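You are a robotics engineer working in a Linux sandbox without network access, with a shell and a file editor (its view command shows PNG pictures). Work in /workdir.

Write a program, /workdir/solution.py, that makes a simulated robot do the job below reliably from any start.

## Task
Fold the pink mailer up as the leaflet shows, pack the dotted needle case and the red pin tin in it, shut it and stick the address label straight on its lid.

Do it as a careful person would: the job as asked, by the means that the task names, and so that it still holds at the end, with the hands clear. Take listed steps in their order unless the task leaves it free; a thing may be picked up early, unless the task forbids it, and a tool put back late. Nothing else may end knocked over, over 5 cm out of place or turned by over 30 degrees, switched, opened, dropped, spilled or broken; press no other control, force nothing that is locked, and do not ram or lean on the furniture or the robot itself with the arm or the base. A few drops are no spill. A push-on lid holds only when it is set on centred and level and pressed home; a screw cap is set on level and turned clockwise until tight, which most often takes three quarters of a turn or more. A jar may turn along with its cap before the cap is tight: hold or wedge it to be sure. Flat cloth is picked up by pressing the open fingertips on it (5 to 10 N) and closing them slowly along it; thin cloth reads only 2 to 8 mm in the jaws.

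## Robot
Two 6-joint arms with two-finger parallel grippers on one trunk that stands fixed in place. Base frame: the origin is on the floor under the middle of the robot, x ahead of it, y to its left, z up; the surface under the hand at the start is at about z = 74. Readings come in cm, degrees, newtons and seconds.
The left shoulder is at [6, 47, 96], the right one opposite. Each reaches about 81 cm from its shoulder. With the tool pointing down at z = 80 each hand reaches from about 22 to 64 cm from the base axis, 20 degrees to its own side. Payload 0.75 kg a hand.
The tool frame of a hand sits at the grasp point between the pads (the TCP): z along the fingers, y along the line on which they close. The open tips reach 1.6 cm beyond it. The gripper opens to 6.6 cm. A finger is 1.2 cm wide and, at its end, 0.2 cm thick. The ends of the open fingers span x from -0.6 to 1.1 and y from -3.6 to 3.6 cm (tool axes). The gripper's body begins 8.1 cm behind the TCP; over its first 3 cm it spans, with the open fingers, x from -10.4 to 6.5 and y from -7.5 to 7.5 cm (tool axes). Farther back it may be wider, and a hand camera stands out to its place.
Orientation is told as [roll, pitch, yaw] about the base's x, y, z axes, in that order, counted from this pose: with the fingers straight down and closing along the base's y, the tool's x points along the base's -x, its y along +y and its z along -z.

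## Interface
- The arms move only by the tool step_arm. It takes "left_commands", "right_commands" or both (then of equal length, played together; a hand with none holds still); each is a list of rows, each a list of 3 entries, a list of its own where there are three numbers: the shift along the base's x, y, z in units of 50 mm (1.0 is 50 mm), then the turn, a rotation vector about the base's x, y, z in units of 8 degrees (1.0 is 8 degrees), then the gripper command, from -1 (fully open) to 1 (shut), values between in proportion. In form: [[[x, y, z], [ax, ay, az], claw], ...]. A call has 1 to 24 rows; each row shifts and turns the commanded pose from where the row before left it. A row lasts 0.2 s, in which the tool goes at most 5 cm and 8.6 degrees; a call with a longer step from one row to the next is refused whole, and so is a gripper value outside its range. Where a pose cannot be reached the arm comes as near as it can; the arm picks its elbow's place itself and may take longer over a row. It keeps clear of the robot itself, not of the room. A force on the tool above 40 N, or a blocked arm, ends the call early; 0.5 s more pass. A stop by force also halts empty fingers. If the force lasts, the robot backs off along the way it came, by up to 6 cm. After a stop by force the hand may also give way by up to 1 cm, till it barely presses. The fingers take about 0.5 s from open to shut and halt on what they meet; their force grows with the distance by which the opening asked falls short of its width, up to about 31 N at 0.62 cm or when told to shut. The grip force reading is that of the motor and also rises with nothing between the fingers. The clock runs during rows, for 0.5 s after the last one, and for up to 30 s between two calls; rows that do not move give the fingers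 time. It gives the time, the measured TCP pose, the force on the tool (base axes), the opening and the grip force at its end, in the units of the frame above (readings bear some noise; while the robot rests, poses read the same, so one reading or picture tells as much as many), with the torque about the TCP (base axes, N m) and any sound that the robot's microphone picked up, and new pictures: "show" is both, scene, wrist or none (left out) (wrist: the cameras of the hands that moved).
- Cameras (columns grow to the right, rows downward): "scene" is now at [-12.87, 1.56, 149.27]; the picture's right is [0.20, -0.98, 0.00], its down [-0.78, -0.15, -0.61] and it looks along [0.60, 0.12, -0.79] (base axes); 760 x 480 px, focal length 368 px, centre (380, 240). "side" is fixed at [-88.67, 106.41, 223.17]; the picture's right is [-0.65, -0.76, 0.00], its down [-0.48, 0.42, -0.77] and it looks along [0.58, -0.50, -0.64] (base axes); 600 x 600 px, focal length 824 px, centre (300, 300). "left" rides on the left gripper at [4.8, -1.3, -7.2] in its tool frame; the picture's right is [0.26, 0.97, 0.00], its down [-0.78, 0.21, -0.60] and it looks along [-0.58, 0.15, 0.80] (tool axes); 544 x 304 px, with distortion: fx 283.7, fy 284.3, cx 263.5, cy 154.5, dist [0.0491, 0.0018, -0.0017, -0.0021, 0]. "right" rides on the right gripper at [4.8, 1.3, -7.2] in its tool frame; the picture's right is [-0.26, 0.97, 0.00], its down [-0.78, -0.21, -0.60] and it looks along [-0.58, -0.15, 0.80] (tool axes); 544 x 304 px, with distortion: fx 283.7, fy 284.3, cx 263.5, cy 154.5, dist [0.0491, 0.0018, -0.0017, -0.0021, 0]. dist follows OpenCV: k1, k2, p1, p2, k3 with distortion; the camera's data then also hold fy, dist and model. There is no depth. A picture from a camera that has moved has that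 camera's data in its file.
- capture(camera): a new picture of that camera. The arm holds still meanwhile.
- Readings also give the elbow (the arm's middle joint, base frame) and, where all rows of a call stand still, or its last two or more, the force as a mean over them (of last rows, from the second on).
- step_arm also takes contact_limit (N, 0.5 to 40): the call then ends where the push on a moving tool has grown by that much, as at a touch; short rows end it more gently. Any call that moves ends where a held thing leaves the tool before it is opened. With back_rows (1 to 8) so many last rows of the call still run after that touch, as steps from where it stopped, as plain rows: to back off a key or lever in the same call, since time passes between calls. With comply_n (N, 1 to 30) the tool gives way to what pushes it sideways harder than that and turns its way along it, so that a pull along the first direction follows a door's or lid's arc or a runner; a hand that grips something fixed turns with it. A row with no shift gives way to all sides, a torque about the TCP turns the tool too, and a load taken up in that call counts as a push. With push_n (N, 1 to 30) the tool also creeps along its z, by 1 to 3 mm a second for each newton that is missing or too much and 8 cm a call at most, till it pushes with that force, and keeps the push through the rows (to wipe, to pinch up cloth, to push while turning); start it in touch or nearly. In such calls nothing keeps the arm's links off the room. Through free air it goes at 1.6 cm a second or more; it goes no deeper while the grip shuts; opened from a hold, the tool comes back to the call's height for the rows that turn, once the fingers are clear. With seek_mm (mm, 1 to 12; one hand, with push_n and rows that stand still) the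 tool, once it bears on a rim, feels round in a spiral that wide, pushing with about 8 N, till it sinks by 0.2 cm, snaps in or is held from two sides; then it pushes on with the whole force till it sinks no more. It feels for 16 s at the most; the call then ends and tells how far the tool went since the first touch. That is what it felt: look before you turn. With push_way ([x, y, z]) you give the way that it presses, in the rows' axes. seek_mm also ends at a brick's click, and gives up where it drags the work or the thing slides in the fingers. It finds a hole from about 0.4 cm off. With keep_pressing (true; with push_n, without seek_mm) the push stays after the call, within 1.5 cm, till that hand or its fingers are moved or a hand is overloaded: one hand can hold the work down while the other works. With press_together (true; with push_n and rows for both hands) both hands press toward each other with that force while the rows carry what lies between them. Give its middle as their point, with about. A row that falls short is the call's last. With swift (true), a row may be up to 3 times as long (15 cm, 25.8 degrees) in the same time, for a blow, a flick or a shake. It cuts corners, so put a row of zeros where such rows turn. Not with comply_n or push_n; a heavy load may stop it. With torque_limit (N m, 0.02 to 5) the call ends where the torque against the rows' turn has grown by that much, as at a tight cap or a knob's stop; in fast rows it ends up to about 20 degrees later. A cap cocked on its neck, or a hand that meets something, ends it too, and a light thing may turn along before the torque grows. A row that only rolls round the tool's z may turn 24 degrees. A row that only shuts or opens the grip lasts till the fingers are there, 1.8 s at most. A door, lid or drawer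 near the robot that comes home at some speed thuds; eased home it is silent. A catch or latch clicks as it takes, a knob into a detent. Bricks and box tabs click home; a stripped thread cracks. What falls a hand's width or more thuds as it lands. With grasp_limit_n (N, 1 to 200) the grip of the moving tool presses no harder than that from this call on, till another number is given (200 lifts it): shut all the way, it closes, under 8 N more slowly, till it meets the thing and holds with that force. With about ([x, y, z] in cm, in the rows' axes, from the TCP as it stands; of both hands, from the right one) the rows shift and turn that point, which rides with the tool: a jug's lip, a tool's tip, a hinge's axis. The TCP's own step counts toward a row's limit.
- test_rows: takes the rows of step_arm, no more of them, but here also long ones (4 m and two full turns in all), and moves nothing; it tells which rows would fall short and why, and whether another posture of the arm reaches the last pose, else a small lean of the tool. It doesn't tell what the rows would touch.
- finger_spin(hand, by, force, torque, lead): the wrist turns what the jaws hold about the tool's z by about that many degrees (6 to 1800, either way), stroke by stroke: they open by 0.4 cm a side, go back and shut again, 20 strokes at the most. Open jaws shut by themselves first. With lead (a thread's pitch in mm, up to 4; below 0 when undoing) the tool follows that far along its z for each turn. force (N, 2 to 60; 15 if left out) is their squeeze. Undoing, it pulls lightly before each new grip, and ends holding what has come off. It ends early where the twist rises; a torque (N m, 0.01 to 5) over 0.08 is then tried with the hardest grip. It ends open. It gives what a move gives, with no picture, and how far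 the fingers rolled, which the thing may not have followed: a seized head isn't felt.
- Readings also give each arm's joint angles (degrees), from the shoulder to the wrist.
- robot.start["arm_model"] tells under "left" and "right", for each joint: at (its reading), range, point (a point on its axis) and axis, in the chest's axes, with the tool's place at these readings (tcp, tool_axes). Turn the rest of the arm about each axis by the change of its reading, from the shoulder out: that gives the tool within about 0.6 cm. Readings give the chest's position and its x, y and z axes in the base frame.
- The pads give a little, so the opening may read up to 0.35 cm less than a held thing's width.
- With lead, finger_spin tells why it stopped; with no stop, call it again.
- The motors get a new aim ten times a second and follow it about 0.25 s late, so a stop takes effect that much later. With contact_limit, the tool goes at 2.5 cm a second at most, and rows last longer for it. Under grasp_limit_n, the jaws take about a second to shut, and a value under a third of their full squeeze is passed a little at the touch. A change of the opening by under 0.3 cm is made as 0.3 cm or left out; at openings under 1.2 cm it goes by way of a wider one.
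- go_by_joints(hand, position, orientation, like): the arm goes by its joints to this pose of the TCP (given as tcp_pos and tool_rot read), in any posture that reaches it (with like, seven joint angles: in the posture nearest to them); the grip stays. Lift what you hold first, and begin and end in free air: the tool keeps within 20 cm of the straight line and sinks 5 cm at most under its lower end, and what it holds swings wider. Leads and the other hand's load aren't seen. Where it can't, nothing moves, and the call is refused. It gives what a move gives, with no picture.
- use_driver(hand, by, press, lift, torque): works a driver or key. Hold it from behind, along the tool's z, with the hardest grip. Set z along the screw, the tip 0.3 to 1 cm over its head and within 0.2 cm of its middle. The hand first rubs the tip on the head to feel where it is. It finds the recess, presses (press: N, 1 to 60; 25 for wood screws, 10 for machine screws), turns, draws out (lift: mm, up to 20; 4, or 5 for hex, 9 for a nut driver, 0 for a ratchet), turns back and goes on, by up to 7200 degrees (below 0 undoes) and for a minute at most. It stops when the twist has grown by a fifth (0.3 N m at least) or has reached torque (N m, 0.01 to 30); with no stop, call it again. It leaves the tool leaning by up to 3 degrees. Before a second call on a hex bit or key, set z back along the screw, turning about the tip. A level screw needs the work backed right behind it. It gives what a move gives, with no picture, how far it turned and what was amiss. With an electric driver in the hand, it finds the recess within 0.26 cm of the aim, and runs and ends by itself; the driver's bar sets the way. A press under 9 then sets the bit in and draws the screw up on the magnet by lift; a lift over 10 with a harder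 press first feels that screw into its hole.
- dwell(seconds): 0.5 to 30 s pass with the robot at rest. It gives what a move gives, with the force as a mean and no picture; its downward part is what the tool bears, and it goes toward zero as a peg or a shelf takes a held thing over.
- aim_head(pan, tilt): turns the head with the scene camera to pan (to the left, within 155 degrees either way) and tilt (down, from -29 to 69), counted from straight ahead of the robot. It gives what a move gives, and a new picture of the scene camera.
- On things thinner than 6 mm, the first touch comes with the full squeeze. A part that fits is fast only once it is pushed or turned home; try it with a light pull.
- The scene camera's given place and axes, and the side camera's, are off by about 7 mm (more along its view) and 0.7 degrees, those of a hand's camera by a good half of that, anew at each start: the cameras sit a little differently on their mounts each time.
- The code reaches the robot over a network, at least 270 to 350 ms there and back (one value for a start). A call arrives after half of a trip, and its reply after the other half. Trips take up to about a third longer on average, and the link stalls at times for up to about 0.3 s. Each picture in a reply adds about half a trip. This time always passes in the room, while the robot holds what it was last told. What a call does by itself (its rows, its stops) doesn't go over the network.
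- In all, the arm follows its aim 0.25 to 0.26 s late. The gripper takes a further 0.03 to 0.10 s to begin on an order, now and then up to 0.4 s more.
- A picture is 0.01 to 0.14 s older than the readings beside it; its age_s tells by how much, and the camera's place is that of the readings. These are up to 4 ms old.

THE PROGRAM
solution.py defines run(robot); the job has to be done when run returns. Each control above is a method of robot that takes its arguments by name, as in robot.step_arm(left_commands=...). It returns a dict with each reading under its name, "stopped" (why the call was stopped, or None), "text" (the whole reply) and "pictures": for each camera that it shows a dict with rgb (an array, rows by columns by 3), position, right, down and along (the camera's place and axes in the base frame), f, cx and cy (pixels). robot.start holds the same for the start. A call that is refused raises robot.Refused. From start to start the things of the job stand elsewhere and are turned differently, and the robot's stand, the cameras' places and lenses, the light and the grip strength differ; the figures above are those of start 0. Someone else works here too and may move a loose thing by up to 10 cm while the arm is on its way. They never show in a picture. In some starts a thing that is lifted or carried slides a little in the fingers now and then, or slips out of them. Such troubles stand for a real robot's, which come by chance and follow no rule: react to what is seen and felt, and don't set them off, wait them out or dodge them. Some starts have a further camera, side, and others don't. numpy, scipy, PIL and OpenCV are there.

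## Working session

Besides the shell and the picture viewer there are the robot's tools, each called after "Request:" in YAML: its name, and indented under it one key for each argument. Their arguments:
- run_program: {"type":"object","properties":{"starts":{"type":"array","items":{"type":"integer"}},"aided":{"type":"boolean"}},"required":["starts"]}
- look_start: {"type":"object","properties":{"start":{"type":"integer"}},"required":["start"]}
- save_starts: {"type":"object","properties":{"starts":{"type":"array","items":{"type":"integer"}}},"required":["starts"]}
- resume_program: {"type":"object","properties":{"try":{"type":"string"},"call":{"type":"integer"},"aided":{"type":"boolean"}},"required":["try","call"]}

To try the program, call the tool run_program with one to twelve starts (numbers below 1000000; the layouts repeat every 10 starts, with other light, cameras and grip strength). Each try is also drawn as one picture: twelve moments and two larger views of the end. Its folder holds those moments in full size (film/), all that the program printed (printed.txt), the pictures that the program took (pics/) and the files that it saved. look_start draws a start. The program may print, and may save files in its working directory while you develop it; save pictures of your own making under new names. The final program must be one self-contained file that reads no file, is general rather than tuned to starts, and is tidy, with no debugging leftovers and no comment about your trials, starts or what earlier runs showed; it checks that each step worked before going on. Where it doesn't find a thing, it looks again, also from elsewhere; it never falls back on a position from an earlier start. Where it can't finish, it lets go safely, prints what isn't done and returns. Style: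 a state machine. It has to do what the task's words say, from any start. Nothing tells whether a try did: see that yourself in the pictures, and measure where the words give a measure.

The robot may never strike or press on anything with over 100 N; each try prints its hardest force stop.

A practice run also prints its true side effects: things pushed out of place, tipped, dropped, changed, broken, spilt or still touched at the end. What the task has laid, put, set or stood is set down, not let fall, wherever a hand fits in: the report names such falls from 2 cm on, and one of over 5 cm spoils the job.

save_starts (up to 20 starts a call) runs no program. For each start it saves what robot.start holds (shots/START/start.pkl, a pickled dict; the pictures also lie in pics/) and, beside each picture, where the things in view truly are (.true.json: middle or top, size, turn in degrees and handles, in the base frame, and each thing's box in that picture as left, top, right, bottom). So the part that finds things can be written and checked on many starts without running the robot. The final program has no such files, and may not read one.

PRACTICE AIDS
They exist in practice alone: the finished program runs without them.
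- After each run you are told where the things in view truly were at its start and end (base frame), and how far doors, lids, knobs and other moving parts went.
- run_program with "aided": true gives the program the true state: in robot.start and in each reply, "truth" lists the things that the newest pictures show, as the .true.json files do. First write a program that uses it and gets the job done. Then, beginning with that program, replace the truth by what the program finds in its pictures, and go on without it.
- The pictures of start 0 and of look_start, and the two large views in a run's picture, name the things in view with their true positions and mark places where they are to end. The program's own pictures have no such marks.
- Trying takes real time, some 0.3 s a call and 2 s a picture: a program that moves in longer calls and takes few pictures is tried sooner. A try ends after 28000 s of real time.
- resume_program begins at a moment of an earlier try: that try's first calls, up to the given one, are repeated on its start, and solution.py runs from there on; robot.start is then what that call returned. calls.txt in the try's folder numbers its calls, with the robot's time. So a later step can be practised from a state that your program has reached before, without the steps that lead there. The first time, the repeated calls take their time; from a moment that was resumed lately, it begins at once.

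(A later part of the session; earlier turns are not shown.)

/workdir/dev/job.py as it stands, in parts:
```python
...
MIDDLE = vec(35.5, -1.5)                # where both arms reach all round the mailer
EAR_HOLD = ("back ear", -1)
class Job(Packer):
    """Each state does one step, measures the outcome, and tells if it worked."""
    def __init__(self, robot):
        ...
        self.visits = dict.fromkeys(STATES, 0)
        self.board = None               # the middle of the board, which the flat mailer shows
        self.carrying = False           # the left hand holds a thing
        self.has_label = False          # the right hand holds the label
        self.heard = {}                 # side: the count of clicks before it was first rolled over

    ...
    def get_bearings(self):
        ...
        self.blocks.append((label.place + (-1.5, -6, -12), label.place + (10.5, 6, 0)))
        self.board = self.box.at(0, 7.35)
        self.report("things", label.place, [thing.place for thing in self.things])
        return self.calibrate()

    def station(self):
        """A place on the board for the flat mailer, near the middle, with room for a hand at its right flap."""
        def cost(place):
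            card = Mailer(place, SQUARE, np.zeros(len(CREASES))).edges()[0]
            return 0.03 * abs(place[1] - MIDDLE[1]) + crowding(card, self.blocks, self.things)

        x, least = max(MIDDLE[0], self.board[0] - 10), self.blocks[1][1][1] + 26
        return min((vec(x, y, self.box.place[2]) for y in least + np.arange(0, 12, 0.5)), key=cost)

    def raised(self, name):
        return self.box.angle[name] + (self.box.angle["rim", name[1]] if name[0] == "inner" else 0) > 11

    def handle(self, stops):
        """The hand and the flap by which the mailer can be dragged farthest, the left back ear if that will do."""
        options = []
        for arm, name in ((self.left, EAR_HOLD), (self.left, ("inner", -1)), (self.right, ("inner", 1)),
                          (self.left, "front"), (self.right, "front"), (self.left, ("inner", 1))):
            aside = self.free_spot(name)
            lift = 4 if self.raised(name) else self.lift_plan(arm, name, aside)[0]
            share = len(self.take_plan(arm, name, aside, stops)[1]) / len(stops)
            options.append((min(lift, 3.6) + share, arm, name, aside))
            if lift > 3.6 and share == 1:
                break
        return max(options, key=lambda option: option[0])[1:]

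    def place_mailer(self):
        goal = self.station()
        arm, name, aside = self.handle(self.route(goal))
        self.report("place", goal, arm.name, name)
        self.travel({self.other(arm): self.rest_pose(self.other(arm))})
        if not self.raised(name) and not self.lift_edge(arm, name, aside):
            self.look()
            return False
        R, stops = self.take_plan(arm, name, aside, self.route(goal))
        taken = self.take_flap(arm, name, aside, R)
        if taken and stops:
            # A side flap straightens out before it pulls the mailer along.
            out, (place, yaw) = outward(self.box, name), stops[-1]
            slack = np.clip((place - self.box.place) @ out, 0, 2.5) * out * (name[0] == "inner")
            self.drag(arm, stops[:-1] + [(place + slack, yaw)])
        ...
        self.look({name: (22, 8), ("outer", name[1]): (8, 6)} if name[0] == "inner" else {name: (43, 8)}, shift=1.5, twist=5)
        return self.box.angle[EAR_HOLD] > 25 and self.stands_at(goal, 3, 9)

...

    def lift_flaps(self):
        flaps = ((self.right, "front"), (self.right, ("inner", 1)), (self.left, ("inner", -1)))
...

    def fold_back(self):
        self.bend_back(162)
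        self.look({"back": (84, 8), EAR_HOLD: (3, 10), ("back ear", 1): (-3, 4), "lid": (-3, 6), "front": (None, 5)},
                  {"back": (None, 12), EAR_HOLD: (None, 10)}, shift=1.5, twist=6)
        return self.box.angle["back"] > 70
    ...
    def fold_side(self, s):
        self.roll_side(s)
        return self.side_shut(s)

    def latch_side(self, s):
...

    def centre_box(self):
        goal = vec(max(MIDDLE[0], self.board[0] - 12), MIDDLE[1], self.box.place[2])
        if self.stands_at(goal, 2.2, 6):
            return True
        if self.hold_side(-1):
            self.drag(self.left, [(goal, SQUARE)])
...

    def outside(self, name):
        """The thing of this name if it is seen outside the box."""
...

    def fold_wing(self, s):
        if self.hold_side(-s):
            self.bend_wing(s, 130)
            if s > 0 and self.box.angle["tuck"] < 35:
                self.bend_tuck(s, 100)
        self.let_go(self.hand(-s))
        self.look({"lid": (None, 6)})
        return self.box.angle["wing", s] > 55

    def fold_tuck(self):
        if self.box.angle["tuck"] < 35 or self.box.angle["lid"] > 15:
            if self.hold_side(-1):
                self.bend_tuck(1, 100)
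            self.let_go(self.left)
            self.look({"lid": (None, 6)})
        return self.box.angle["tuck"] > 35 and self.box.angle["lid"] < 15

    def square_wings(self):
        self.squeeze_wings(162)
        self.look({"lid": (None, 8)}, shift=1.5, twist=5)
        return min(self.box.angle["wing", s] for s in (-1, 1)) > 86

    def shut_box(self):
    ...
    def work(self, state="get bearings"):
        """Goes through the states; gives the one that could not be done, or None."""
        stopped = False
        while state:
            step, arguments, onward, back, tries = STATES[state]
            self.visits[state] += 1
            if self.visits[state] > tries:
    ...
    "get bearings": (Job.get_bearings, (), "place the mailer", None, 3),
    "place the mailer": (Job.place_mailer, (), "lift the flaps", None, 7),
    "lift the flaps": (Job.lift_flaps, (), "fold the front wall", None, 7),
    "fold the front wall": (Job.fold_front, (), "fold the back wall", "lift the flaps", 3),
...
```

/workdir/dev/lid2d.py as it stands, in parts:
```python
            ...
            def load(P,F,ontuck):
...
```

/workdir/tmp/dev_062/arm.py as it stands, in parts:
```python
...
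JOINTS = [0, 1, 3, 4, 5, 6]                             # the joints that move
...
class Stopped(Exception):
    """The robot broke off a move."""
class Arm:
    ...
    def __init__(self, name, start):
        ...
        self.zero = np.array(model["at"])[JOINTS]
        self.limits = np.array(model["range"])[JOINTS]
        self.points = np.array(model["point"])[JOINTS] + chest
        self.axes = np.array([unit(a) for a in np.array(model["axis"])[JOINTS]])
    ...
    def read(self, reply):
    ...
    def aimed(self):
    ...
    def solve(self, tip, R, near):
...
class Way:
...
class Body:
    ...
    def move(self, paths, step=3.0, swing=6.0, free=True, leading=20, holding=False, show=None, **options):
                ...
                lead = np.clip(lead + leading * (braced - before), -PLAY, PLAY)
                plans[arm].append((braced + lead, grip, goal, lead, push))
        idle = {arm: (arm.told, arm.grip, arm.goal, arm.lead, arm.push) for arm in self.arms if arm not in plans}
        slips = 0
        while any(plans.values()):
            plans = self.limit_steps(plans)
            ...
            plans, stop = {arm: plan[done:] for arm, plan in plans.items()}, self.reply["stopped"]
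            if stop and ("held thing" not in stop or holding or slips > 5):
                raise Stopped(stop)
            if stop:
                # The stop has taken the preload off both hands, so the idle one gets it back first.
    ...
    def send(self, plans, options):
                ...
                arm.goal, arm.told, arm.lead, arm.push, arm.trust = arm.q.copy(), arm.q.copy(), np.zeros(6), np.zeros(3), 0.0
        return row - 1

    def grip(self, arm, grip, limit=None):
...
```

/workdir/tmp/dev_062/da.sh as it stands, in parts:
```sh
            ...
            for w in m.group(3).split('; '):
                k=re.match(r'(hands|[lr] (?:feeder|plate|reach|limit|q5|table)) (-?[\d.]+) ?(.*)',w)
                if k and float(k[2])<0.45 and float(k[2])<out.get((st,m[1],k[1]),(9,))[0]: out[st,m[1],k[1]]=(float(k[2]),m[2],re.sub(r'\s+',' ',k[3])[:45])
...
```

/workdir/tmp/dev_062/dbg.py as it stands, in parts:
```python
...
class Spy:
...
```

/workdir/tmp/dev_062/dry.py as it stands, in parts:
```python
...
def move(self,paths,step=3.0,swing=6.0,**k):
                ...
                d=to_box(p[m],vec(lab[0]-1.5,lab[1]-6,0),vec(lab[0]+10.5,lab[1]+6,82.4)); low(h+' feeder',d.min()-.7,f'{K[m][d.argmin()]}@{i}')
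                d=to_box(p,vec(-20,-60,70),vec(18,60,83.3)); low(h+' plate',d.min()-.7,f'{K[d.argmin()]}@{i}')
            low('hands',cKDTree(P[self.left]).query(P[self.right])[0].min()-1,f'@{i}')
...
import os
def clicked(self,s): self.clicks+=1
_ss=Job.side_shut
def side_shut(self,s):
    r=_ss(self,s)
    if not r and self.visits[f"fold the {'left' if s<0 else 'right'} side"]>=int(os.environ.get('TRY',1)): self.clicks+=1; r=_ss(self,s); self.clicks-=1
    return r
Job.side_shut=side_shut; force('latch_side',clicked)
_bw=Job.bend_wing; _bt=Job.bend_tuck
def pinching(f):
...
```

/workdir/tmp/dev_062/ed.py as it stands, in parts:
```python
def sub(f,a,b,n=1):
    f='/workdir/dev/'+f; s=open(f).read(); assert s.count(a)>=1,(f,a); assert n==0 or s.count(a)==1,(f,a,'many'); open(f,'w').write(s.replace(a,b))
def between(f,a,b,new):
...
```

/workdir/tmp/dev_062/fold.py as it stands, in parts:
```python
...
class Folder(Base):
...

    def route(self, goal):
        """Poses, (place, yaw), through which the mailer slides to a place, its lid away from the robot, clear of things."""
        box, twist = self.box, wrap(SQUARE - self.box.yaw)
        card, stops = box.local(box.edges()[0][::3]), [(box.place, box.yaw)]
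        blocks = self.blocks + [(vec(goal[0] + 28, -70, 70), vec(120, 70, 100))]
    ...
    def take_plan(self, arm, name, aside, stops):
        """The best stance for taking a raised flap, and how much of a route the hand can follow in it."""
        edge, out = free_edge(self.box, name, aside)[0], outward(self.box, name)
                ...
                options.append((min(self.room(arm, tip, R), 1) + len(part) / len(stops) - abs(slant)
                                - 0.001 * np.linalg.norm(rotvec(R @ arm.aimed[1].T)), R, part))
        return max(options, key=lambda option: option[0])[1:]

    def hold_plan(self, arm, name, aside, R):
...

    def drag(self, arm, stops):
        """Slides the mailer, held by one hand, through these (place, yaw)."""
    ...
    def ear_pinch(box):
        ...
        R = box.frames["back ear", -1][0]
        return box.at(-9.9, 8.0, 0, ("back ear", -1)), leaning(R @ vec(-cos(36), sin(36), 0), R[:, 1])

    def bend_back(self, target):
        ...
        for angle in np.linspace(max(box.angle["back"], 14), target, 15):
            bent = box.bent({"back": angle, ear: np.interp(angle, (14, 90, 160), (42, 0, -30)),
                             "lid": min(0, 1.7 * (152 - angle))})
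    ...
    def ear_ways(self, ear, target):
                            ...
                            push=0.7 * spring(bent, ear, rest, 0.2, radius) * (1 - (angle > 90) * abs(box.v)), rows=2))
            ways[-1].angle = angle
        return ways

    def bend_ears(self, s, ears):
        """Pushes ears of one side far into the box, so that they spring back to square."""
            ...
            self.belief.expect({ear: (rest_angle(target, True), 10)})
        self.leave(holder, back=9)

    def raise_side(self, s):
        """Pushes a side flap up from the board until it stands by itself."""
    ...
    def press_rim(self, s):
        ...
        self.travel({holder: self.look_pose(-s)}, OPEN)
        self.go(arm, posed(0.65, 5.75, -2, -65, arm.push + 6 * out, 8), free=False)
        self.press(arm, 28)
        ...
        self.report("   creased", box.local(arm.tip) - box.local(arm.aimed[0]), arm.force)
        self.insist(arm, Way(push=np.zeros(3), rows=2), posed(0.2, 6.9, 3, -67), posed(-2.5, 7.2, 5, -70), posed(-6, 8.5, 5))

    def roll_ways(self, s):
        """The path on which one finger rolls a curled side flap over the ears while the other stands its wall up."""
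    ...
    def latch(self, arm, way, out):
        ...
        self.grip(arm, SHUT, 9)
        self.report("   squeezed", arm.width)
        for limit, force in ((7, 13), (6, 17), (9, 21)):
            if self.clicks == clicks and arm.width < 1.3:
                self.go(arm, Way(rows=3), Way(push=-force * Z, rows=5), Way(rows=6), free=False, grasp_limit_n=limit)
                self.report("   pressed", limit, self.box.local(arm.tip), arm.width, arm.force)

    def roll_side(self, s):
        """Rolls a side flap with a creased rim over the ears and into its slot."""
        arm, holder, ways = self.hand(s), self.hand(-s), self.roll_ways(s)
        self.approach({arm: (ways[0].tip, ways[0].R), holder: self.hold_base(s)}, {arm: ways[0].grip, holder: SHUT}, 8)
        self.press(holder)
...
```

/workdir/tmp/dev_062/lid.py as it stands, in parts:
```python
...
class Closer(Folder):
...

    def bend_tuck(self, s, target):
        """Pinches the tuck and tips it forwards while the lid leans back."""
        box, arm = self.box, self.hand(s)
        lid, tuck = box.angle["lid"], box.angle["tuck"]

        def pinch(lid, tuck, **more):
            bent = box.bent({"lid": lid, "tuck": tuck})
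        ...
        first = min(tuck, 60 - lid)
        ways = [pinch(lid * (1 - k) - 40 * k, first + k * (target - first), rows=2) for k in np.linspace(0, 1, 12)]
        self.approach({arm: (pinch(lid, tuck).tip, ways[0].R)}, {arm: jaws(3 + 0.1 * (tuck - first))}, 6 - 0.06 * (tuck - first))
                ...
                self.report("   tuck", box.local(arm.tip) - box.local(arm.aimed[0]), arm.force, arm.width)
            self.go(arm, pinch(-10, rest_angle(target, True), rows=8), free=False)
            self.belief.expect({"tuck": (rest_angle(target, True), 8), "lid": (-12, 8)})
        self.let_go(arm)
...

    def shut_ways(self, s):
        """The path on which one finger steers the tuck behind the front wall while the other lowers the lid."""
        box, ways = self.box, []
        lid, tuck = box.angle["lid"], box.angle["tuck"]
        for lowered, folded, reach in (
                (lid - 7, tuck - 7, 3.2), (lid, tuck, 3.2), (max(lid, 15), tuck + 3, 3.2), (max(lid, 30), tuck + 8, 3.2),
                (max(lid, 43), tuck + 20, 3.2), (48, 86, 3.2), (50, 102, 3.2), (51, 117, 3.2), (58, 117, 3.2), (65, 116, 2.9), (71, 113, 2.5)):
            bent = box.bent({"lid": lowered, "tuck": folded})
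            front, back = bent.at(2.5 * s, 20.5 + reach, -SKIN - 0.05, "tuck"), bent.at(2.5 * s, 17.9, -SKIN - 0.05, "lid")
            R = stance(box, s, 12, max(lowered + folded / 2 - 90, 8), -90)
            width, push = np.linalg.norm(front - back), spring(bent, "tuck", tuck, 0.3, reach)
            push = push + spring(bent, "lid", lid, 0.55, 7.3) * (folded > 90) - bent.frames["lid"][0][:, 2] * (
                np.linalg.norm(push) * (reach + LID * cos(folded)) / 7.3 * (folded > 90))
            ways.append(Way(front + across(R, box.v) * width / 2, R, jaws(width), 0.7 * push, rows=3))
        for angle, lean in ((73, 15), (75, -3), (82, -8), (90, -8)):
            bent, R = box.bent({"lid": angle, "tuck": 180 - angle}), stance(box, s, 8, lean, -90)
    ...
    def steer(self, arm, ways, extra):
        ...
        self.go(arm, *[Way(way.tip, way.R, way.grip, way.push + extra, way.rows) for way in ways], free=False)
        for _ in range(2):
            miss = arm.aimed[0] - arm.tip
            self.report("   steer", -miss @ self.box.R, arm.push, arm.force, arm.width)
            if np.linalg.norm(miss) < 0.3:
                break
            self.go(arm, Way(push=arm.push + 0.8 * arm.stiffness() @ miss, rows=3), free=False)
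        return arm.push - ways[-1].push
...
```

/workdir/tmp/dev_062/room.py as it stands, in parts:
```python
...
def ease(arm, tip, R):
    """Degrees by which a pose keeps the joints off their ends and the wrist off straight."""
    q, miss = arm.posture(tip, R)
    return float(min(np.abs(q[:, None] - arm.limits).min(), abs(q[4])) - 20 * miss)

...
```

```bash
cd /workdir; cat > tmp/p1.py <<'P'
import sys; sys.path.insert(0,'/workdir/dev')
from ed import *
# --- arm
sub('arm.py','''        self.limits = np.array(model["range"])[JOINTS]
''','''        self.limits = np.array(model["range"])[JOINTS] + (0.7, -0.7)
        self.limits[2, 0] += 10         # the elbow is never quite stretched
''')
sub('arm.py','''                plans[arm].append((braced + lead, grip, goal, lead, push))''','''                plans[arm].append((np.clip(braced + lead, *arm.limits.T), grip, goal, lead, push))''')
sub('arm.py','''        slips = 0
''','''        slips = shortfalls = 0
''')
sub('arm.py','''            if stop and ("held thing" not in stop or holding or slips > 5):
                raise Stopped(stop)
''','''            shortfalls += "out of reach" in self.reply["text"]
            if shortfalls > 8 or stop and ("held thing" not in stop or holding or slips > 5):
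                raise Stopped(stop or "out of reach")
''')
sub('arm.py','''        row = int(re.search(r"in row (\\d+)|$", reply["stopped"]).group(1) or 1) if reply["stopped"] else 25
''','''        if reply["stopped"]:
            row = int(re.search(r"in row (\\d+)|$", reply["stopped"]).group(1) or 1)
        else:
            row = int(re.search(r"out of reach.*?row (\\d+)|\\Z", reply["text"]).group(1) or 24)
''')
sub('arm.py','''        return row - 1
''','''        return row - bool(reply["stopped"])
''')
sub('room.py','''    """Degrees by which a pose keeps the joints off their ends and the wrist off straight."""
    q, miss = arm.posture(tip, R)
    return float(min(np.abs(q[:, None] - arm.limits).min(), abs(q[4])) - 20 * miss)''','''    """Degrees by which a pose keeps the joints off their ends and the wrist off straight; the shoulder needs more, to press."""
    q, miss = arm.posture(tip, R)
    return float(min(np.abs(q[:, None] - arm.limits).min(), arm.limits[1, 1] - q[1] - 2, abs(q[4])) - 20 * miss)''')
# --- fold
sub('fold.py','''    def route(self, goal):
        """Poses, (place, yaw), through which the mailer slides to a place, its lid away from the robot, clear of things."""
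        box, twist = self.box, wrap(SQUARE - self.box.yaw)
''','''    def route(self, goal, goal_yaw):
        """Poses, (place, yaw), through which the mailer slides to a goal, clear of things."""
        box, twist = self.box, wrap(goal_yaw - self.box.yaw)
''')
sub('fold.py','''        """The best stance for taking a raised flap, and how much of a route the hand can follow in it."""''','''        """The best stance for taking a raised flap, after its score, and how much of a route the hand can follow in it."""''')
sub('fold.py','''                                - 0.001 * np.linalg.norm(rotvec(R @ arm.aimed[1].T)), R, part))
        return max(options, key=lambda option: option[0])[1:]
''','''                                - 0.001 * np.linalg.norm(rotvec(R @ arm.aimed[1].T)), R, part))
        return max(options, key=lambda option: option[0])
''')
sub('fold.py','''    def drag(self, arm, stops):''','''    def drag_by_front(self, stops):
        """Takes the upright front wall with the hand that can follow the most of a route, and slides the mailer along it."""
        box, options = self.box, []
        for s in (-1, 1):
            for lean in (10, 25):
                arm, tip, R = self.hand(s), box.at(3.0 * s, -8.4, 0, "front"), stance(box, s, lean, 90 - box.angle["front"], -90)
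                part = self.reached(arm, tip, R, stops)
                options.append((min(self.room(arm, tip, R, 3.6), 1) + len(part) / len(stops) - lean / 200, arm, tip, R, part))
        _, arm, tip, R, part = max(options, key=lambda option: option[0])
        self.travel({self.other(arm): self.rest_pose(self.other(arm))})
        self.approach({arm: (tip, R)}, {arm: jaws(3.6)}, 7)
        self.grip(arm, SHUT)
        self.report("  front held", arm.name, arm.width, len(part), len(stops))
        if part and 0.1 < arm.width < 0.7:
            self.drag(arm, part)
        self.let_go(arm, 3.6)

    def drag(self, arm, stops):''')
sub('fold.py','''            ways[-1].angle = angle
        return ways

    def bend_ears''','''            ways[-1].angle = angle
        return ways[1:] if t < 0 and clearance(hull(ways[0].tip, ways[0].R, 0), self.blocks) < 1.5 else ways

    def bend_ears''')
sub('fold.py','''        self.leave(holder, back=9)
        self.travel({holder: self.look_pose(-s)}, OPEN)
        self.go(arm, posed(0.65, 5.75''','''        self.go(arm, posed(0.65, 5.75''')
sub('fold.py','''posed(-2.5, 7.2, 5, -70), posed(-6, 8.5, 5))
''','''posed(-2.5, 7.2, 5, -70), posed(-6, 8.5, 5))
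        self.leave(holder, back=9)
''')
sub('fold.py','''        self.report("   squeezed", arm.width)
''','''        self.report("   squeezed", arm.width)
        for limit in (9, 16):
            if arm.width > 1.5:
                # The tab has caught on the floor; rocking the hand about the wall's top lifts it on.
                (tip, R), Q = arm.aimed, turn(10 * np.cross(Z, out))
                pivot = tip + across(R, out) * arm.width / 2 - 4.3 * R[:, 2]
                self.go(arm, Way(pivot + Q @ (tip - pivot), Q @ R, rows=6), Way(rows=4), Way(tip, R, rows=5),
                        free=False, grasp_limit_n=limit)
                self.report("   rocked", limit, arm.width)
''')
# --- lid
between('lid.py','    def bend_tuck','        def pinch','''    def bend_tuck(self, s, target):
        """Pinches the tuck and tips it forwards while the lid leans back."""
        box, arm = self.box, self.hand(s)
        lid, tuck, rest = box.angle["lid"], box.angle["tuck"], rest_angle(target - 12, True)

''')
sub('lid.py','lid * (1 - k) - 40 * k','lid * (1 - k) - 49 * k')
sub('lid.py','''            self.go(arm, pinch(-10, rest_angle(target, True), rows=8), free=False)
            self.belief.expect({"tuck": (rest_angle(target, True), 8), "lid": (-12, 8)})''','''            self.go(arm, pinch(-28, 90, rows=5), pinch(-8, rest, rows=5), free=False)
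            self.belief.expect({"tuck": (rest, 6), "lid": (-14, 8)})''')
between('lid.py','    def shut_ways','        for angle, lean in ((73','''    def shut_ways(self, s):
        """The path on which one finger lowers the lid while the other steers the tuck behind the front wall."""
        box, ways = self.box, []
        lid, tuck = box.angle["lid"], box.angle["tuck"]
        for lowered, folded, reach, lean, slack in (
                (lid - 7, tuck - 7, 3.0, -15, 2.0), (lid, tuck, 3.0, -15, 1.5), (max(lid, 15), tuck + 6, 3.0, -15, 0.6),
                (32, tuck + 6, 3.4, -15, 0), (48, tuck + 6, 4.1, -5, 0), (51, 86, 4.1, 8, 0), (52, 102, 4.1, 14, 0),
                (52, 119, 4.0, 20, 0), (58, 120, 3.4, 25, 0), (65, 118, 2.9, 32, 0), (71, 115, 2.5, 37, 0)):
            bent, R = box.bent({"lid": lowered, "tuck": folded}), stance(box, s, 12, lean, -90)
            front, back, inward = bent.at(2.5 * s, 20.5 + reach, -SKIN - 0.05, "tuck"), across(R, box.v), bent.frames["lid"][0][:, 2]
            width = (bent.at(0, 17, -SKIN - 0.05, "lid") - front) @ inward / (back @ inward) + slack
            on_tuck = spring(bent, "tuck", tuck, 0.45, reach)
            on_lid = (0.55 * (lowered - max(lid, rest_angle(lowered))) - np.linalg.norm(on_tuck) * (reach + LID * cos(folded))) / 6.5
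            ways.append(Way(front + back * width / 2, R, jaws(width), 0.7 * (on_tuck + max(on_lid, 0) * inward), rows=3))
''')
# --- job
sub('job.py','''        self.board = None               # the middle of the board, which the flat mailer shows
''','''        self.board = None               # the middle of the board, which the flat mailer shows
        self.home = None                # where the mailer is to stand, (place, yaw)
        self.leeway = (3.5, 11)         # how far from there it may get, in cm and degrees
''')
sub('job.py','''        self.board = self.box.at(0, 7.35)
        self.report("things", label.place, [thing.place for thing in self.things])
        return self.calibrate()
''','''        self.report("things", label.place, [thing.place for thing in self.things])
        if not self.calibrate():
            return False
        self.board = self.box.at(0, 7.35)
        return True
''')
between('job.py','    def station','    def raised','''    def station(self):
        """A pose on the board for the flat mailer, with room for a hand at its right flap; folding turns it square."""
        def cost(place):
            card = Mailer(place, yaw, np.zeros(len(CREASES))).edges()[0]
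            return 0.03 * abs(place[1] - 2) + crowding(card, self.blocks, self.things)

        x, least, yaw = max(MIDDLE[0], self.board[0] - 10), self.blocks[1][1][1] + 26, SQUARE + 4
        return min((vec(x, y, self.box.place[2]) for y in least + np.arange(0, 12, 0.5)), key=cost), yaw

    def at_home(self, shift, twist):
        place, yaw = self.home
        return np.linalg.norm((self.box.place - place)[:2]) < shift and abs(wrap(self.box.yaw - yaw)) < twist

    def slide_home(self):
        """Slides the mailer, its front wall standing, to its place if it has got too far from it."""
        for _ in range(2):
            if not self.at_home(*self.leeway):
                self.drag_by_front(self.route(*self.home))
                self.look({"front": (None, 5)})
        return self.at_home(*self.leeway)

''')
between('job.py','    def handle','        taken = self.take_flap','''    def handle(self, stops):
        """The flap by which to drag the flat mailer, the left back ear if that will do, and the hands that lift and take it."""
        options = []
        for arm, name in ((self.left, EAR_HOLD), (self.left, ("inner", -1)), (self.right, ("inner", 1)),
                          (self.right, ("inner", -1)), (self.left, ("inner", 1)), (self.left, "front"), (self.right, "front")):
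            aside = self.free_spot(name)
            lifts = {hand: 5 if self.raised(name) else self.lift_plan(hand, name, aside)[0] for hand in (arm, self.other(arm))}
            lifter, take = max(lifts, key=lifts.get), self.take_plan(arm, name, aside, stops)[0]
            options.append((lifts[lifter] + 2 * take - (name == "front"), name, aside, lifter, arm))
            if options[-1][0] > (7.3 if name == EAR_HOLD else 8.5) or self.at_home(2.5, 8):
                break
        return max(options, key=lambda option: option[0])[1:]

    def place_mailer(self):
        self.home = self.station()
        if self.box.angle[EAR_HOLD] > 25 and self.at_home(2.5, 8):
            return True
        name, aside, lifter, arm = self.handle(self.route(*self.home))
        self.report("place", self.home, lifter.name, arm.name, name)
        if not self.raised(name):
            self.travel({self.other(lifter): self.rest_pose(self.other(lifter))})
            if not self.lift_edge(lifter, name, aside):
                self.look()
                return False
        self.travel({self.other(arm): self.rest_pose(self.other(arm))})
        _, R, stops = self.take_plan(arm, name, aside, self.route(*self.home))
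''')
between('job.py','        return self.box.angle[EAR_HOLD] > 25 and self.stands_at','    def lift_flaps','''        return self.box.angle[EAR_HOLD] > 25 and self.at_home(2.5, 8)

''')
sub('job.py','''        self.look()
        return all(self.raised(name) for _, name in flaps)
''','''        self.look()
        return all(self.raised(name) for _, name in flaps) and self.at_home(*self.leeway)
''')
sub('job.py','''    def fold_back(self):
        self.bend_back(162)
''','''    def fold_back(self):
        self.bend_back(162)
        self.home = self.home[0], SQUARE
''')
sub('job.py','''        self.roll_side(s)
        return self.side_shut(s)
''','''        for _ in range(2):
            self.roll_side(s)
            if self.side_shut(s):
                return True
        return False
''')
between('job.py','    def centre_box','    def outside','''    def centre_box(self):
        self.home, self.leeway = (vec(max(MIDDLE[0], self.board[0] - 12), MIDDLE[1], self.box.place[2]), SQUARE), (2.4, 7)
        return self.slide_home()

''')
between('job.py','    def fold_wing','    def square_wings','''    def fold_wing(self, s):
        if self.hold_side(-s):
            self.bend_wing(s, 130)
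            if s > 0 and self.box.angle["tuck"] < 48:
                self.bend_tuck(s, 122)
        self.let_go(self.hand(-s))
        self.look({"lid": (None, 6)})
        return self.box.angle["wing", s] > 55

    def tuck_ready(self):
        return self.box.angle["tuck"] > 48 and self.box.angle["lid"] < 28

    def fold_tuck(self):
        if not self.tuck_ready():
            self.approach({self.left: self.hold_rim(-1)}, {self.left: SHUT}, 6)
            self.press(self.left, 24)
            self.bend_tuck(1, 122)
            self.leave(self.left)
            self.look({"lid": (None, 8)}, {"lid": (15, 12)}, shift=1.5, twist=6)
        return self.tuck_ready()

''')
sub('job.py','''                stopped = False
                state = onward''','''                stopped = False
                if self.box.angle["front"] > 70 and self.box.angle["lid"] < 28:
                    self.slide_home()
                state = onward''')
sub('job.py','''"lift the flaps", None, 7),
    "lift the flaps": (Job.lift_flaps, (), "fold the front wall", None, 7),''','''"lift the flaps", None, 16),
    "lift the flaps": (Job.lift_flaps, (), "fold the front wall", "place the mailer", 9),''')
# --- dry
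sub('dry.py',"""def clicked(self,s): self.clicks+=1
_ss=Job.side_shut
def side_shut(self,s):
    r=_ss(self,s)
    if not r and self.visits[f"fold the {'left' if s<0 else 'right'} side"]>=int(os.environ.get('TRY',1)): self.clicks+=1; r=_ss(self,s); self.clicks-=1
    return r
Job.side_shut=side_shut; force('latch_side',clicked)
""","""_rs=Job.roll_side
def roll_side(self,s): _rs(self,s); self.clicks+=1
Job.roll_side=roll_side
""")
sub('dry.py',"""                d=to_box(p,vec(-20""","""                if not self.visits['pack the needle case']:
                    for t in self.things:
                        l=(p-t.place)@turn(Z*t.yaw); e=vec(*THINGS[t.name][1:],0)/2
                        d=to_box(l,-e,e+1.6*Z) if 'case' in t.name else np.hypot(np.maximum(np.hypot(l[:,0],l[:,1])-2.5,0),np.maximum(l[:,2]-1.6,0))
                        low(h+' '+t.name.split()[1],d.min()-.5,f'{K[d.argmin()]}@{i}')
                d=to_box(p,vec(-20""")
sub('da.sh','(?:feeder|plate','(?:case|tin|feeder|plate')
P
python3 tmp/p1.py && dev/mk.sh && grep -n "stands_at\|route(" dev/{fold,lid,pack,job}.py; time N=70 W=200 dev/d.sh 6
```

```text
dev/fold.py:215:    def route(self, goal, goal_yaw):
dev/job.py:57:                self.drag_by_front(self.route(*self.home))
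dev/job.py:81:        name, aside, lifter, arm = self.handle(self.route(*self.home))
dev/job.py:89:        _, R, stops = self.take_plan(arm, name, aside, self.route(*self.home))
== start 6
place (array([35.5, -0.8, 75. ]), -86) left left ('back ear', -1)
    [bend_front:1228] l finger-('back ear', -1) 0.4 @6
    [bend_front:1229] l finger-('back ear', -1) 0.4 @0
    [bend_front:1231] l finger-('back ear', -1) 0.4 @0
    [bend_front:1234] l finger-('back ear', -1) 0.4 @0; 
    [bend_front:1235] l finger-('back ear', -1) 0.4 @0
    [bend_back:1257] l tin -0.5 rail@6; l rail-('inner', -1) 0.0 @6
    [bend_back:1259] l rail-('inner', -1) 0.5 @0; l tin 0.1 rail@0
    [bend_ears:1295] l finger-('back ear', -1) 0.6 @2; r cube-('wing', 1) 0.2 @3; 
    [bend_ears:1298] l d405-('wing', -1) 0.2 @0
    [bend_ears:1291] l plate 0.6 rail@3; l finger-('front ear', -1) 0.6 @3
    [bend_ears:1295] l finger-('front ear', -1) 0.3 @0; l rail-('wing', -1) 0.0 @9
    [bend_ears:1295] l rail-('wing', -1) 0.0 @1; 
    [bend_ears:1298] l rail-('wing', -1) 0.0 @0
    [bend_ears:1291] l finger-('front ear', -1) 0.3 @4
    [bend_ears:1293] l finger-('front ear', -1) 0.3 @0
    [bend_ears:1295] l finger-('front ear', -1) 0.3 @0
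    [bend_ears:1295] l finger-('front ear', -1) 0.3 @0; r finger-('back ear', 1) 0.6 @2; l cube-('wing', -1) 0.2 @3; 
    [bend_ears:1298] r d405-('wing', 1) 0.2 @0
    [bend_ears:1295] l finger-('front ear', -1) 0.3 @9; r finger-('front ear', 1) 0.0 @0; r rail-('wing', 1) 0.2 @9
    [bend_ears:1295] l finger-('front ear', -1) 0.2 @1; r rail-('wing', 1) 0.0 @2; 
    [bend_ears:1298] r rail-('wing', 1) 0.0 @0
    [bend_ears:1300] l finger-('front ear', -1) 0.3 @0
    [raise_side:1313] r finger-('front ear', 1) 0.3 @4
    [raise_side:1314] r finger-('front ear', 1) 0.3 @0
    [raise_side:1316] r finger-('front ear', 1) 0.3 @0
    [raise_side:1316] r finger-('front ear', 1) 0.3 @0; hands 0.5 @5
    [raise_side:1319] r finger-('front ear', 1) 0.3 @0
    [press_rim:1351] l finger-('inner', -1) 0.6 @4; r finger-('front ear', 1) 0.3 @4
    [press_rim:1352] r finger-('front ear', 1) 0.3 @0
    [press_rim:1353] l finger-('inner', -1) -0.0 @1
    [insist:325] l finger-('inner', -1) 0.1 @3
    [press_rim:1363] r finger-('front ear', 1) 0.3 @0
    [roll_side:1399] r finger-('front ear', 1) 0.3 @4
    [roll_side:1400] r finger-('front ear', 1) 0.3 @0
    [roll_side:1402] l finger-('inner', -1) 0.2 @1
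    [roll_side:1402] l finger-('inner', -1) -0.1 @1
    [roll_side:1404] r finger-('front ear', 1) 0.3 @0; hands 0.5 @1
    [roll_side:1406] l finger-('inner', -1) -0.1 @1
    [latch:1379] l finger-('inner', -1) -0.1 @0
    [latch:1393] l finger-('inner', -1) -0.1 @0
    [insist:325] l finger-('inner', -1) -0.1 @0
    [let_go:1039] l finger-('inner', -1) -0.1 @0
    [press_rim:1351] r finger-('front ear', 1) 0.3 @4
    [press_rim:1352] r finger-('front ear', 1) 0.3 @0
    [press_rim:1363] r finger-('front ear', 1) 0.3 @0
    [raise_side:1313] l finger-('inner', -1) -0.1 @4; 
    [raise_side:1314] l finger-('inner', -1) -0.1 @0
    [raise_side:1316] l finger-('inner', -1) -0.1 @0
    [raise_side:1316] l finger-('inner', -1) -0.1 @0; hands 0.5 @5
    [raise_side:1319] l finger-('inner', -1) -0.1 @0
    [press_rim:1351] r finger-('inner', 1) 0.6 @4; l finger-('inner', -1) -0.1 @4; 
    [press_rim:1352] l finger-('inner', -1) -0.1 @0
    [press_rim:1353] r finger-('inner', 1) -0.0 @1
    [insist:325] r finger-('inner', 1) 0.1 @3
    [press_rim:1363] l finger-('inner', -1) -0.1 @0
    [roll_side:1399] l finger-('inner', -1) -0.1 @4; 
    [roll_side:1400] l finger-('inner', -1) -0.1 @0
    [roll_side:1402] r finger-('inner', 1) 0.2 @1
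    [roll_side:1402] r finger-('inner', 1) -0.1 @1
    [roll_side:1404] l finger-('inner', -1) -0.1 @0; hands 0.5 @1
    [roll_side:1406] r finger-('inner', 1) -0.1 @1
    [latch:1379] r finger-('inner', 1) -0.1 @0
    [latch:1393] r finger-('inner', 1) -0.1 @0
    [insist:325] r finger-('inner', 1) -0.1 @0
    [let_go:1039] r finger-('inner', 1) -0.1 @0
    [press_rim:1351] l finger-('inner', -1) -0.1 @4; 
    [press_rim:1352] l finger-('inner', -1) -0.1 @0
    [press_rim:1363] l finger-('inner', -1) -0.1 @0
real	1m35.348s
user	1m33.938s
sys	0m0.634s
```

```bash
cd /workdir; cat > tmp/h2.py <<'P'
import sys,re
src=open('/workdir/dev/dry.py').read().split("for n in sys.argv[1].split")[0]
sys.argv=['x','0']; exec(src)
box=Mailer((35.5,0,75.04),-90,np.zeros(len(CREASES))).bent({('inner',-1):18})
for back,ear in ((14,42),(14,48),(20,45),(0,43),(24.5,36.2),(35,30.4)):
    tip,R=Folder.ear_pinch(box.bent({'back':back,('back ear',-1):ear}))
    for w in (3.2,):
        p,K=dense(w,1); P=tip+p@R.T; k=P[:,2].argmin(); m=K!='tip'; m&=K!='finger'; k=np.where(m)[0][P[m,2].argmin()]
        print(back,ear,'tip',tip,'z',R[:,2],'lowest',K[k],P[k], 'd405',P[K=='d405'][P[K=='d405'][:,2].argmin()])
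L=pickle.load(open('/workdir/runs/062_start32/log.pkl','rb'))
for i in (110,111):
    R=from_rpy(L[i]['right_tool_rot']); tip=L[i]['right_tcp_pos']+R@TIP; print(clearance(hull(tip,R,0),[(vec(-30, -70, 70), vec(18, 70, 83.3))]))
L=pickle.load(open('/workdir/runs/062_start36/log.pkl','rb'))
for i in range(86,92):
    if 'left_tool_rot' not in L[i]: continue
    R=from_rpy(L[i]['left_tool_rot']); tip=L[i]['left_tcp_pos']+R@TIP; p,K=dense(3,1); P=tip+p@R.T; d=np.linalg.norm((P-(47.1,23.8,76))*(.5,1,1),axis=1); print(i,tip,K[d.argmin()],P[d.argmin()],L[i]['left_force'],[(t['centre'],t['yaw'],t['tilt']) for t in L[i].get('truth') or [] if 'needle' in t['name']])
P
python3 tmp/h2.py; grep -n "^##" runs/062_start36/out.txt | sed -n 3,7p
```

```text
14 42 tip [43.1  9.4 77. ] z [-0.4 -0.6 -0.7] lowest rail [50.7 19.2 77.6] d405 [40.9 21.7 84.6]
14 48 tip [43.1  9.3 77.1] z [-0.4 -0.5 -0.7] lowest rail [50.4 19.2 78.8] d405 [40.6 20.6 86. ]
20 45 tip [42.9  9.3 77.3] z [-0.4 -0.6 -0.7] lowest rail [50.2 19.2 79.2] d405 [39.7 21.1 85.3]
0 43 tip [43.5  9.4 76.4] z [-0.6 -0.6 -0.6] lowest rail [51.1 19.2 75.3] d405 [47.9 21.2 84.3]
24.5 36.2 tip [42.8  9.5 77.3] z [-0.3 -0.7 -0.7] lowest rail [45.9 21.7 78.3] d405 [39.8 22.5 83.2]
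35 30.4 tip [42.4  9.6 77.5] z [-0.2 -0.7 -0.7] lowest rail [46.  21.7 78. ] d405 [39.1 23.2 81.7]
1.184432332780915
0.8397904637977405
86 [38.2  9.4 76.7] rail [35.3 21.6 76.4] [0.3, -0.3, 13.4] [([47.1, 23.8, 75.7], -101.0, 0)]
87 [38.2  9.4 76.6] rail [35.3 21.6 76.4] [0.8, 0.1, 12.4] [([47.1, 23.8, 75.7], -101.0, 0)]
88 [40.1  9.8 77.1] d405 [43.6 24.  77.4] [-4.5, 2.1, 2.5] [([44.6, 24.3, 77.6], -101.0, 72)]
89 [40.1  9.8 77.1] d405 [43.5 24.  77.3] [-3.9, 1.4, 4.2] [([44.6, 24.3, 77.6], -101.0, 73)]
90 [40.7 14.5 81.1] finger [45.5 21.8 82.4] [3.2, -1.6, -1.8] [([47.4, 23.7, 75.7], -101.0, 0)]
91 [35.6 17.3 85.4] tip [37.3 18.  85.4] [3.1, -2.5, -1.3] [([47.4, 23.7, 75.7], -101.0, 0)]
39:## fold the front wall n 71 t 218
46:## fold the back wall n 81 t 253
53:## fold the left ears n 92 t 294
64:## fold the right ears n 103 t 339
73:## fold the right ears n 111 t 369
```

```bash
cd /workdir; grep -h -A7 "^## fold the back wall" runs/062_*/out.txt | grep "^look" | sed -E 's/ (FW|[LR]FE|[LR]IW|[LR]WT|[LR]OW)=[-0-9]*//g'; cat > tmp/p1.py <<'P'
import sys; sys.path.insert(0,'/workdir/dev')
from ed import *
sub('fold.py','box.at(-9.9, 8.0, 0, ("back ear", -1)), leaning(R @ vec(-cos(36), sin(36), 0), R[:, 1])','box.at(-9.8, 8.3, 0, ("back ear", -1)), leaning(R @ vec(-cos(39), sin(39), 0), R[:, 1])')
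sub('fold.py','(42, 0, -30)','(43, 0, -35)')
sub('fold.py','self.blocks) < 1.5 else ways','self.blocks) < 1.8 else ways')
sub('job.py','''            card = Mailer(place, yaw, np.zeros(len(CREASES))).edges()[0]
            return 0.03 * abs(place[1] - 2) + crowding(card, self.blocks, self.things)
''','''            flat = Mailer(place, yaw, np.zeros(len(CREASES)))
            swept = np.array([flat.at(u, v) for u, v in ((-19, 14), (-22, 10), (-24, 6), (-23, 2), (-21, -2))])
            return (0.03 * abs(place[1] - 2) + crowding(flat.edges()[0], self.blocks, self.things)
                    + 0.2 * crowding(swept, self.blocks, self.things))
''')
sub('job.py','''"""A pose on the board for the flat mailer, with room for a hand at its right flap; folding turns it square."""''','''"""A pose on the board for the flat mailer, with room for the hands that sweep low beside it; folding turns it square."""''')
P
python3 tmp/p1.py && dev/mk.sh; time dev/da.sh 5 9; sed -n '/centre the box/,/fetch the label/p' tmp/dry_5.txt | grep "##\|\[[a-z_]*:" | sed -E "s/[lr] finger-(front|tuck|lid|\('(rim|wing|inner|outer)', -?1\)) -?0\.[0-9] @[0-9]+;? ?//g" | grep -v "\] *$" | cut -c1-170
```

```text
look 0.93 | M[36.1, 2.0, 75.1]-87/0 RBE=-4
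look 0.92 | M[36.9, 0.4, 75.0]-84/0
look 0.98 | M[34.6, 5.3, 75.1]-96/0 LBE=5
look 0.93 | M[37.0, 6.2, 75.0]-88/0 RBE=-3
look 0.95 | M[36.6, -1.3, 75.0]-88/0 RBE=-3
look 0.98 | M[35.1, 0.1, 75.1]-97/0 RBE=-4
look 0.99 | M[34.3, -0.3, 75.1]-98/0 LBE=5 RBE=-4
look 0.94 | M[36.1, -2.8, 75.0]-93/0
look 1.0 | M[42.5, 3.8, 75.1]-102/0 LBE=42
look 0.75 | M[42.4, 3.7, 76.1]-109/12 LBE=39
== 5
   place (array([36.8,  1.6, 75. ]), -86) right right ('inner', 1)
   place (array([36.8,  1.6, 75. ]), -86) left left ('back ear', -1)
   END None {'place the mailer': 2} 1119
     back wall bend_back l limit 0.3 1257 [ 45.7 32.6 124.6 172.8 29.2 -94. ] @6
     shut lid shut_lid r reach -1.6 1529 @3
     shut lid shut_lid r limit 0.0 1529 [ 38.8 58.6 12.7 17.8 109.5 -42.2] @3
     shut lid steer r reach 0.3 1517 @0
     shut lid steer r limit 0.0 1517 [ 40.6 63.1 12.7 19.4 105.9 -42.7] @0
     stick label on insist r plate 0.1 325 rail@3
== 9
   place (array([37.5,  4. , 75. ]), -86) left left ('back ear', -1)
   END None {} 1076
     back wall bend_back l tin -0.1 1257 rail@6
     shut lid shut_lid r reach -1.7 1529 @3
     shut lid shut_lid r limit 0.0 1529 [ 38.7 58.6 12.7 17.8 109.5 -42.2] @3
     shut lid steer r reach 0.3 1517 @0
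     shut lid steer r limit 0.0 1517 [ 40.5 63.1 12.7 19.4 105.9 -42.7] @0
     stick label on insist r plate 0.1 325 rail@3
## centre the box n -1 t 735
## pack the needle case n -1 t 753
## pack the pin tin n -1 t 798
## fold the left wing n -1 t 839
## fold the right wing n -1 t 873
## fold the tuck n -1 t 929
## square the wings n -1 t 929
## shut the lid n -1 t 959
    [shut_lid:1529] r reach -1.6 @3; r limit 0.0 [ 38.8  58.6  12.7  17.8 109.5 -42.2] @3
    [steer:1517] r reach 0.3 @0; r limit 0.0 [ 40.6  63.1  12.7  19.4 105.9 -42.7] @0; 
    [shut_lid:1537] r rail-tuck 0.3 @0
    [shut_lid:1537] r rail-tuck 0.3 @0
    [shut_lid:1537] r rail-tuck 0.3 @0
    [shut_lid:1537] r rail-tuck 0.3 @0
    [shut_lid:1537] r rail-tuck 0.3 @0
    [shut_lid:1538] r rail-tuck 0.3 @0
    [shut_lid:1540] r rail-tuck 0.1 @1
## fetch the label n -1 t 1014
real	1m33.439s
user	2m51.414s
sys	0m0.959s
```

```bash
cd /workdir; cat > tmp/h2.py <<'P'
import sys,re
src=open('/workdir/dev/dry.py').read().split("for n in sys.argv[1].split")[0]
sys.argv=['x','0']; exec(src)
arm=Dry(0).arms['left']; ear=('back ear',-1); p,K=dense(.2,1); m=(K!='tip')&(K!='finger')
for sl,v,e0,e1,mid in ((36,8.0,42,-30,0),(39,8.3,43,-35,0),(39,8.3,43,-31,0),(36,8.5,43,-32,0),(37,8.5,43,-32,4),(36,8.5,43,-32,8)):
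  o=[]
  for place,yaw in (((35.5,-3.6),-86),((36.8,1.6),-86),((35.5,5),-86),((37.5,4),-90),((37,0),-78)):
    box=Mailer((*place,75.04),yaw,np.zeros(len(CREASES))); q=None; low=[];e=[]
    for a in np.linspace(14,162,15):
        b=box.bent({'back':a,ear:np.interp(a,(14,90,160),(e0,mid,e1))}); F=b.frames[ear][0]
        tip,R=b.at(-9.8,v,0,ear),leaning(F@vec(-cos(sl),sin(sl),0),F[:,1])
        q,miss=arm.posture(tip,R) if q is None else arm.solve(tip,R,q); low.append((tip+p@R.T)[m,2].min()-74.9); e.append((np.abs(q[:,None]-arm.limits).min()-20*miss,abs(q[4])))
    e=np.array(e); o.append(f'{e[:5,0].min():.0f}/{e[5:,0].min():.0f}/{e[:,1].min():.0f}')
  print(sl,v,e1,mid,'low',np.array(low)[::2],' '.join(o))
P
python3 tmp/h2.py; cat > tmp/l4.py <<'P'
import sys; sys.path.insert(0,'/workdir/tmp')
from l3 import *
l,t=-15,64
end=[(58,120,3.4,25,0),(65,118,2.9,32,0),(71,115,2.5,37,0)]
tab(face([(l-7,t-7,3.0,3,2),(l,t,3.0,0,1.8),(15,t+6,3.0,-14,.7),(32,t+6,3.4,-15,0),(48,t+6,4.1,-5,0),(51,86,4.1,8,0),(52,102,4.1,14,0),(52,119,4.0,20,0)]+end),R)
P
python3 tmp/l4.py
```

```text
36 8.0 -30 0 low [2.7 3.1 3.3 1.6 1.5 2.3 1.9 1.1] 8/-2/30 13/10/34 19/12/38 14/24/36 14/-39/32
39 8.3 -35 0 low [2.7 3.6 4.  2.7 2.6 3.6 3.  2. ] 5/-30/22 10/1/27 15/4/32 11/17/29 10/-64/25
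39 8.3 -31 0 low [2.7 3.6 4.  2.7 2.6 3.4 2.5 1.3] 5/-30/26 10/1/31 15/4/35 11/16/33 10/-65/29
36 8.5 -32 0 low [3.  3.5 3.8 2.1 2.  2.9 2.5 1.7] 6/-4/27 12/9/32 17/12/36 13/24/34 12/-41/30
37 8.5 -32 4 low [2.9 3.8 4.2 2.6 2.1 2.8 2.4 1.6] 6/-13/27 11/6/32 16/9/37 12/21/34 11/-49/31
36 8.5 -32 8 low [3.  4.  4.4 2.5 1.6 2.1 2.1 1.7] 6/-4/28 12/9/33 17/12/38 13/24/35 12/-41/32
52: ok 0.74 p10 -2.9 F 12  58: ok 0.96 p10 0.2 F 12  64: ok 1.00 p10 0.2 F 11  70: ok 0.95 p10 0.2 F 12  76: ok 0.68 p10 -9.0 F 12
```

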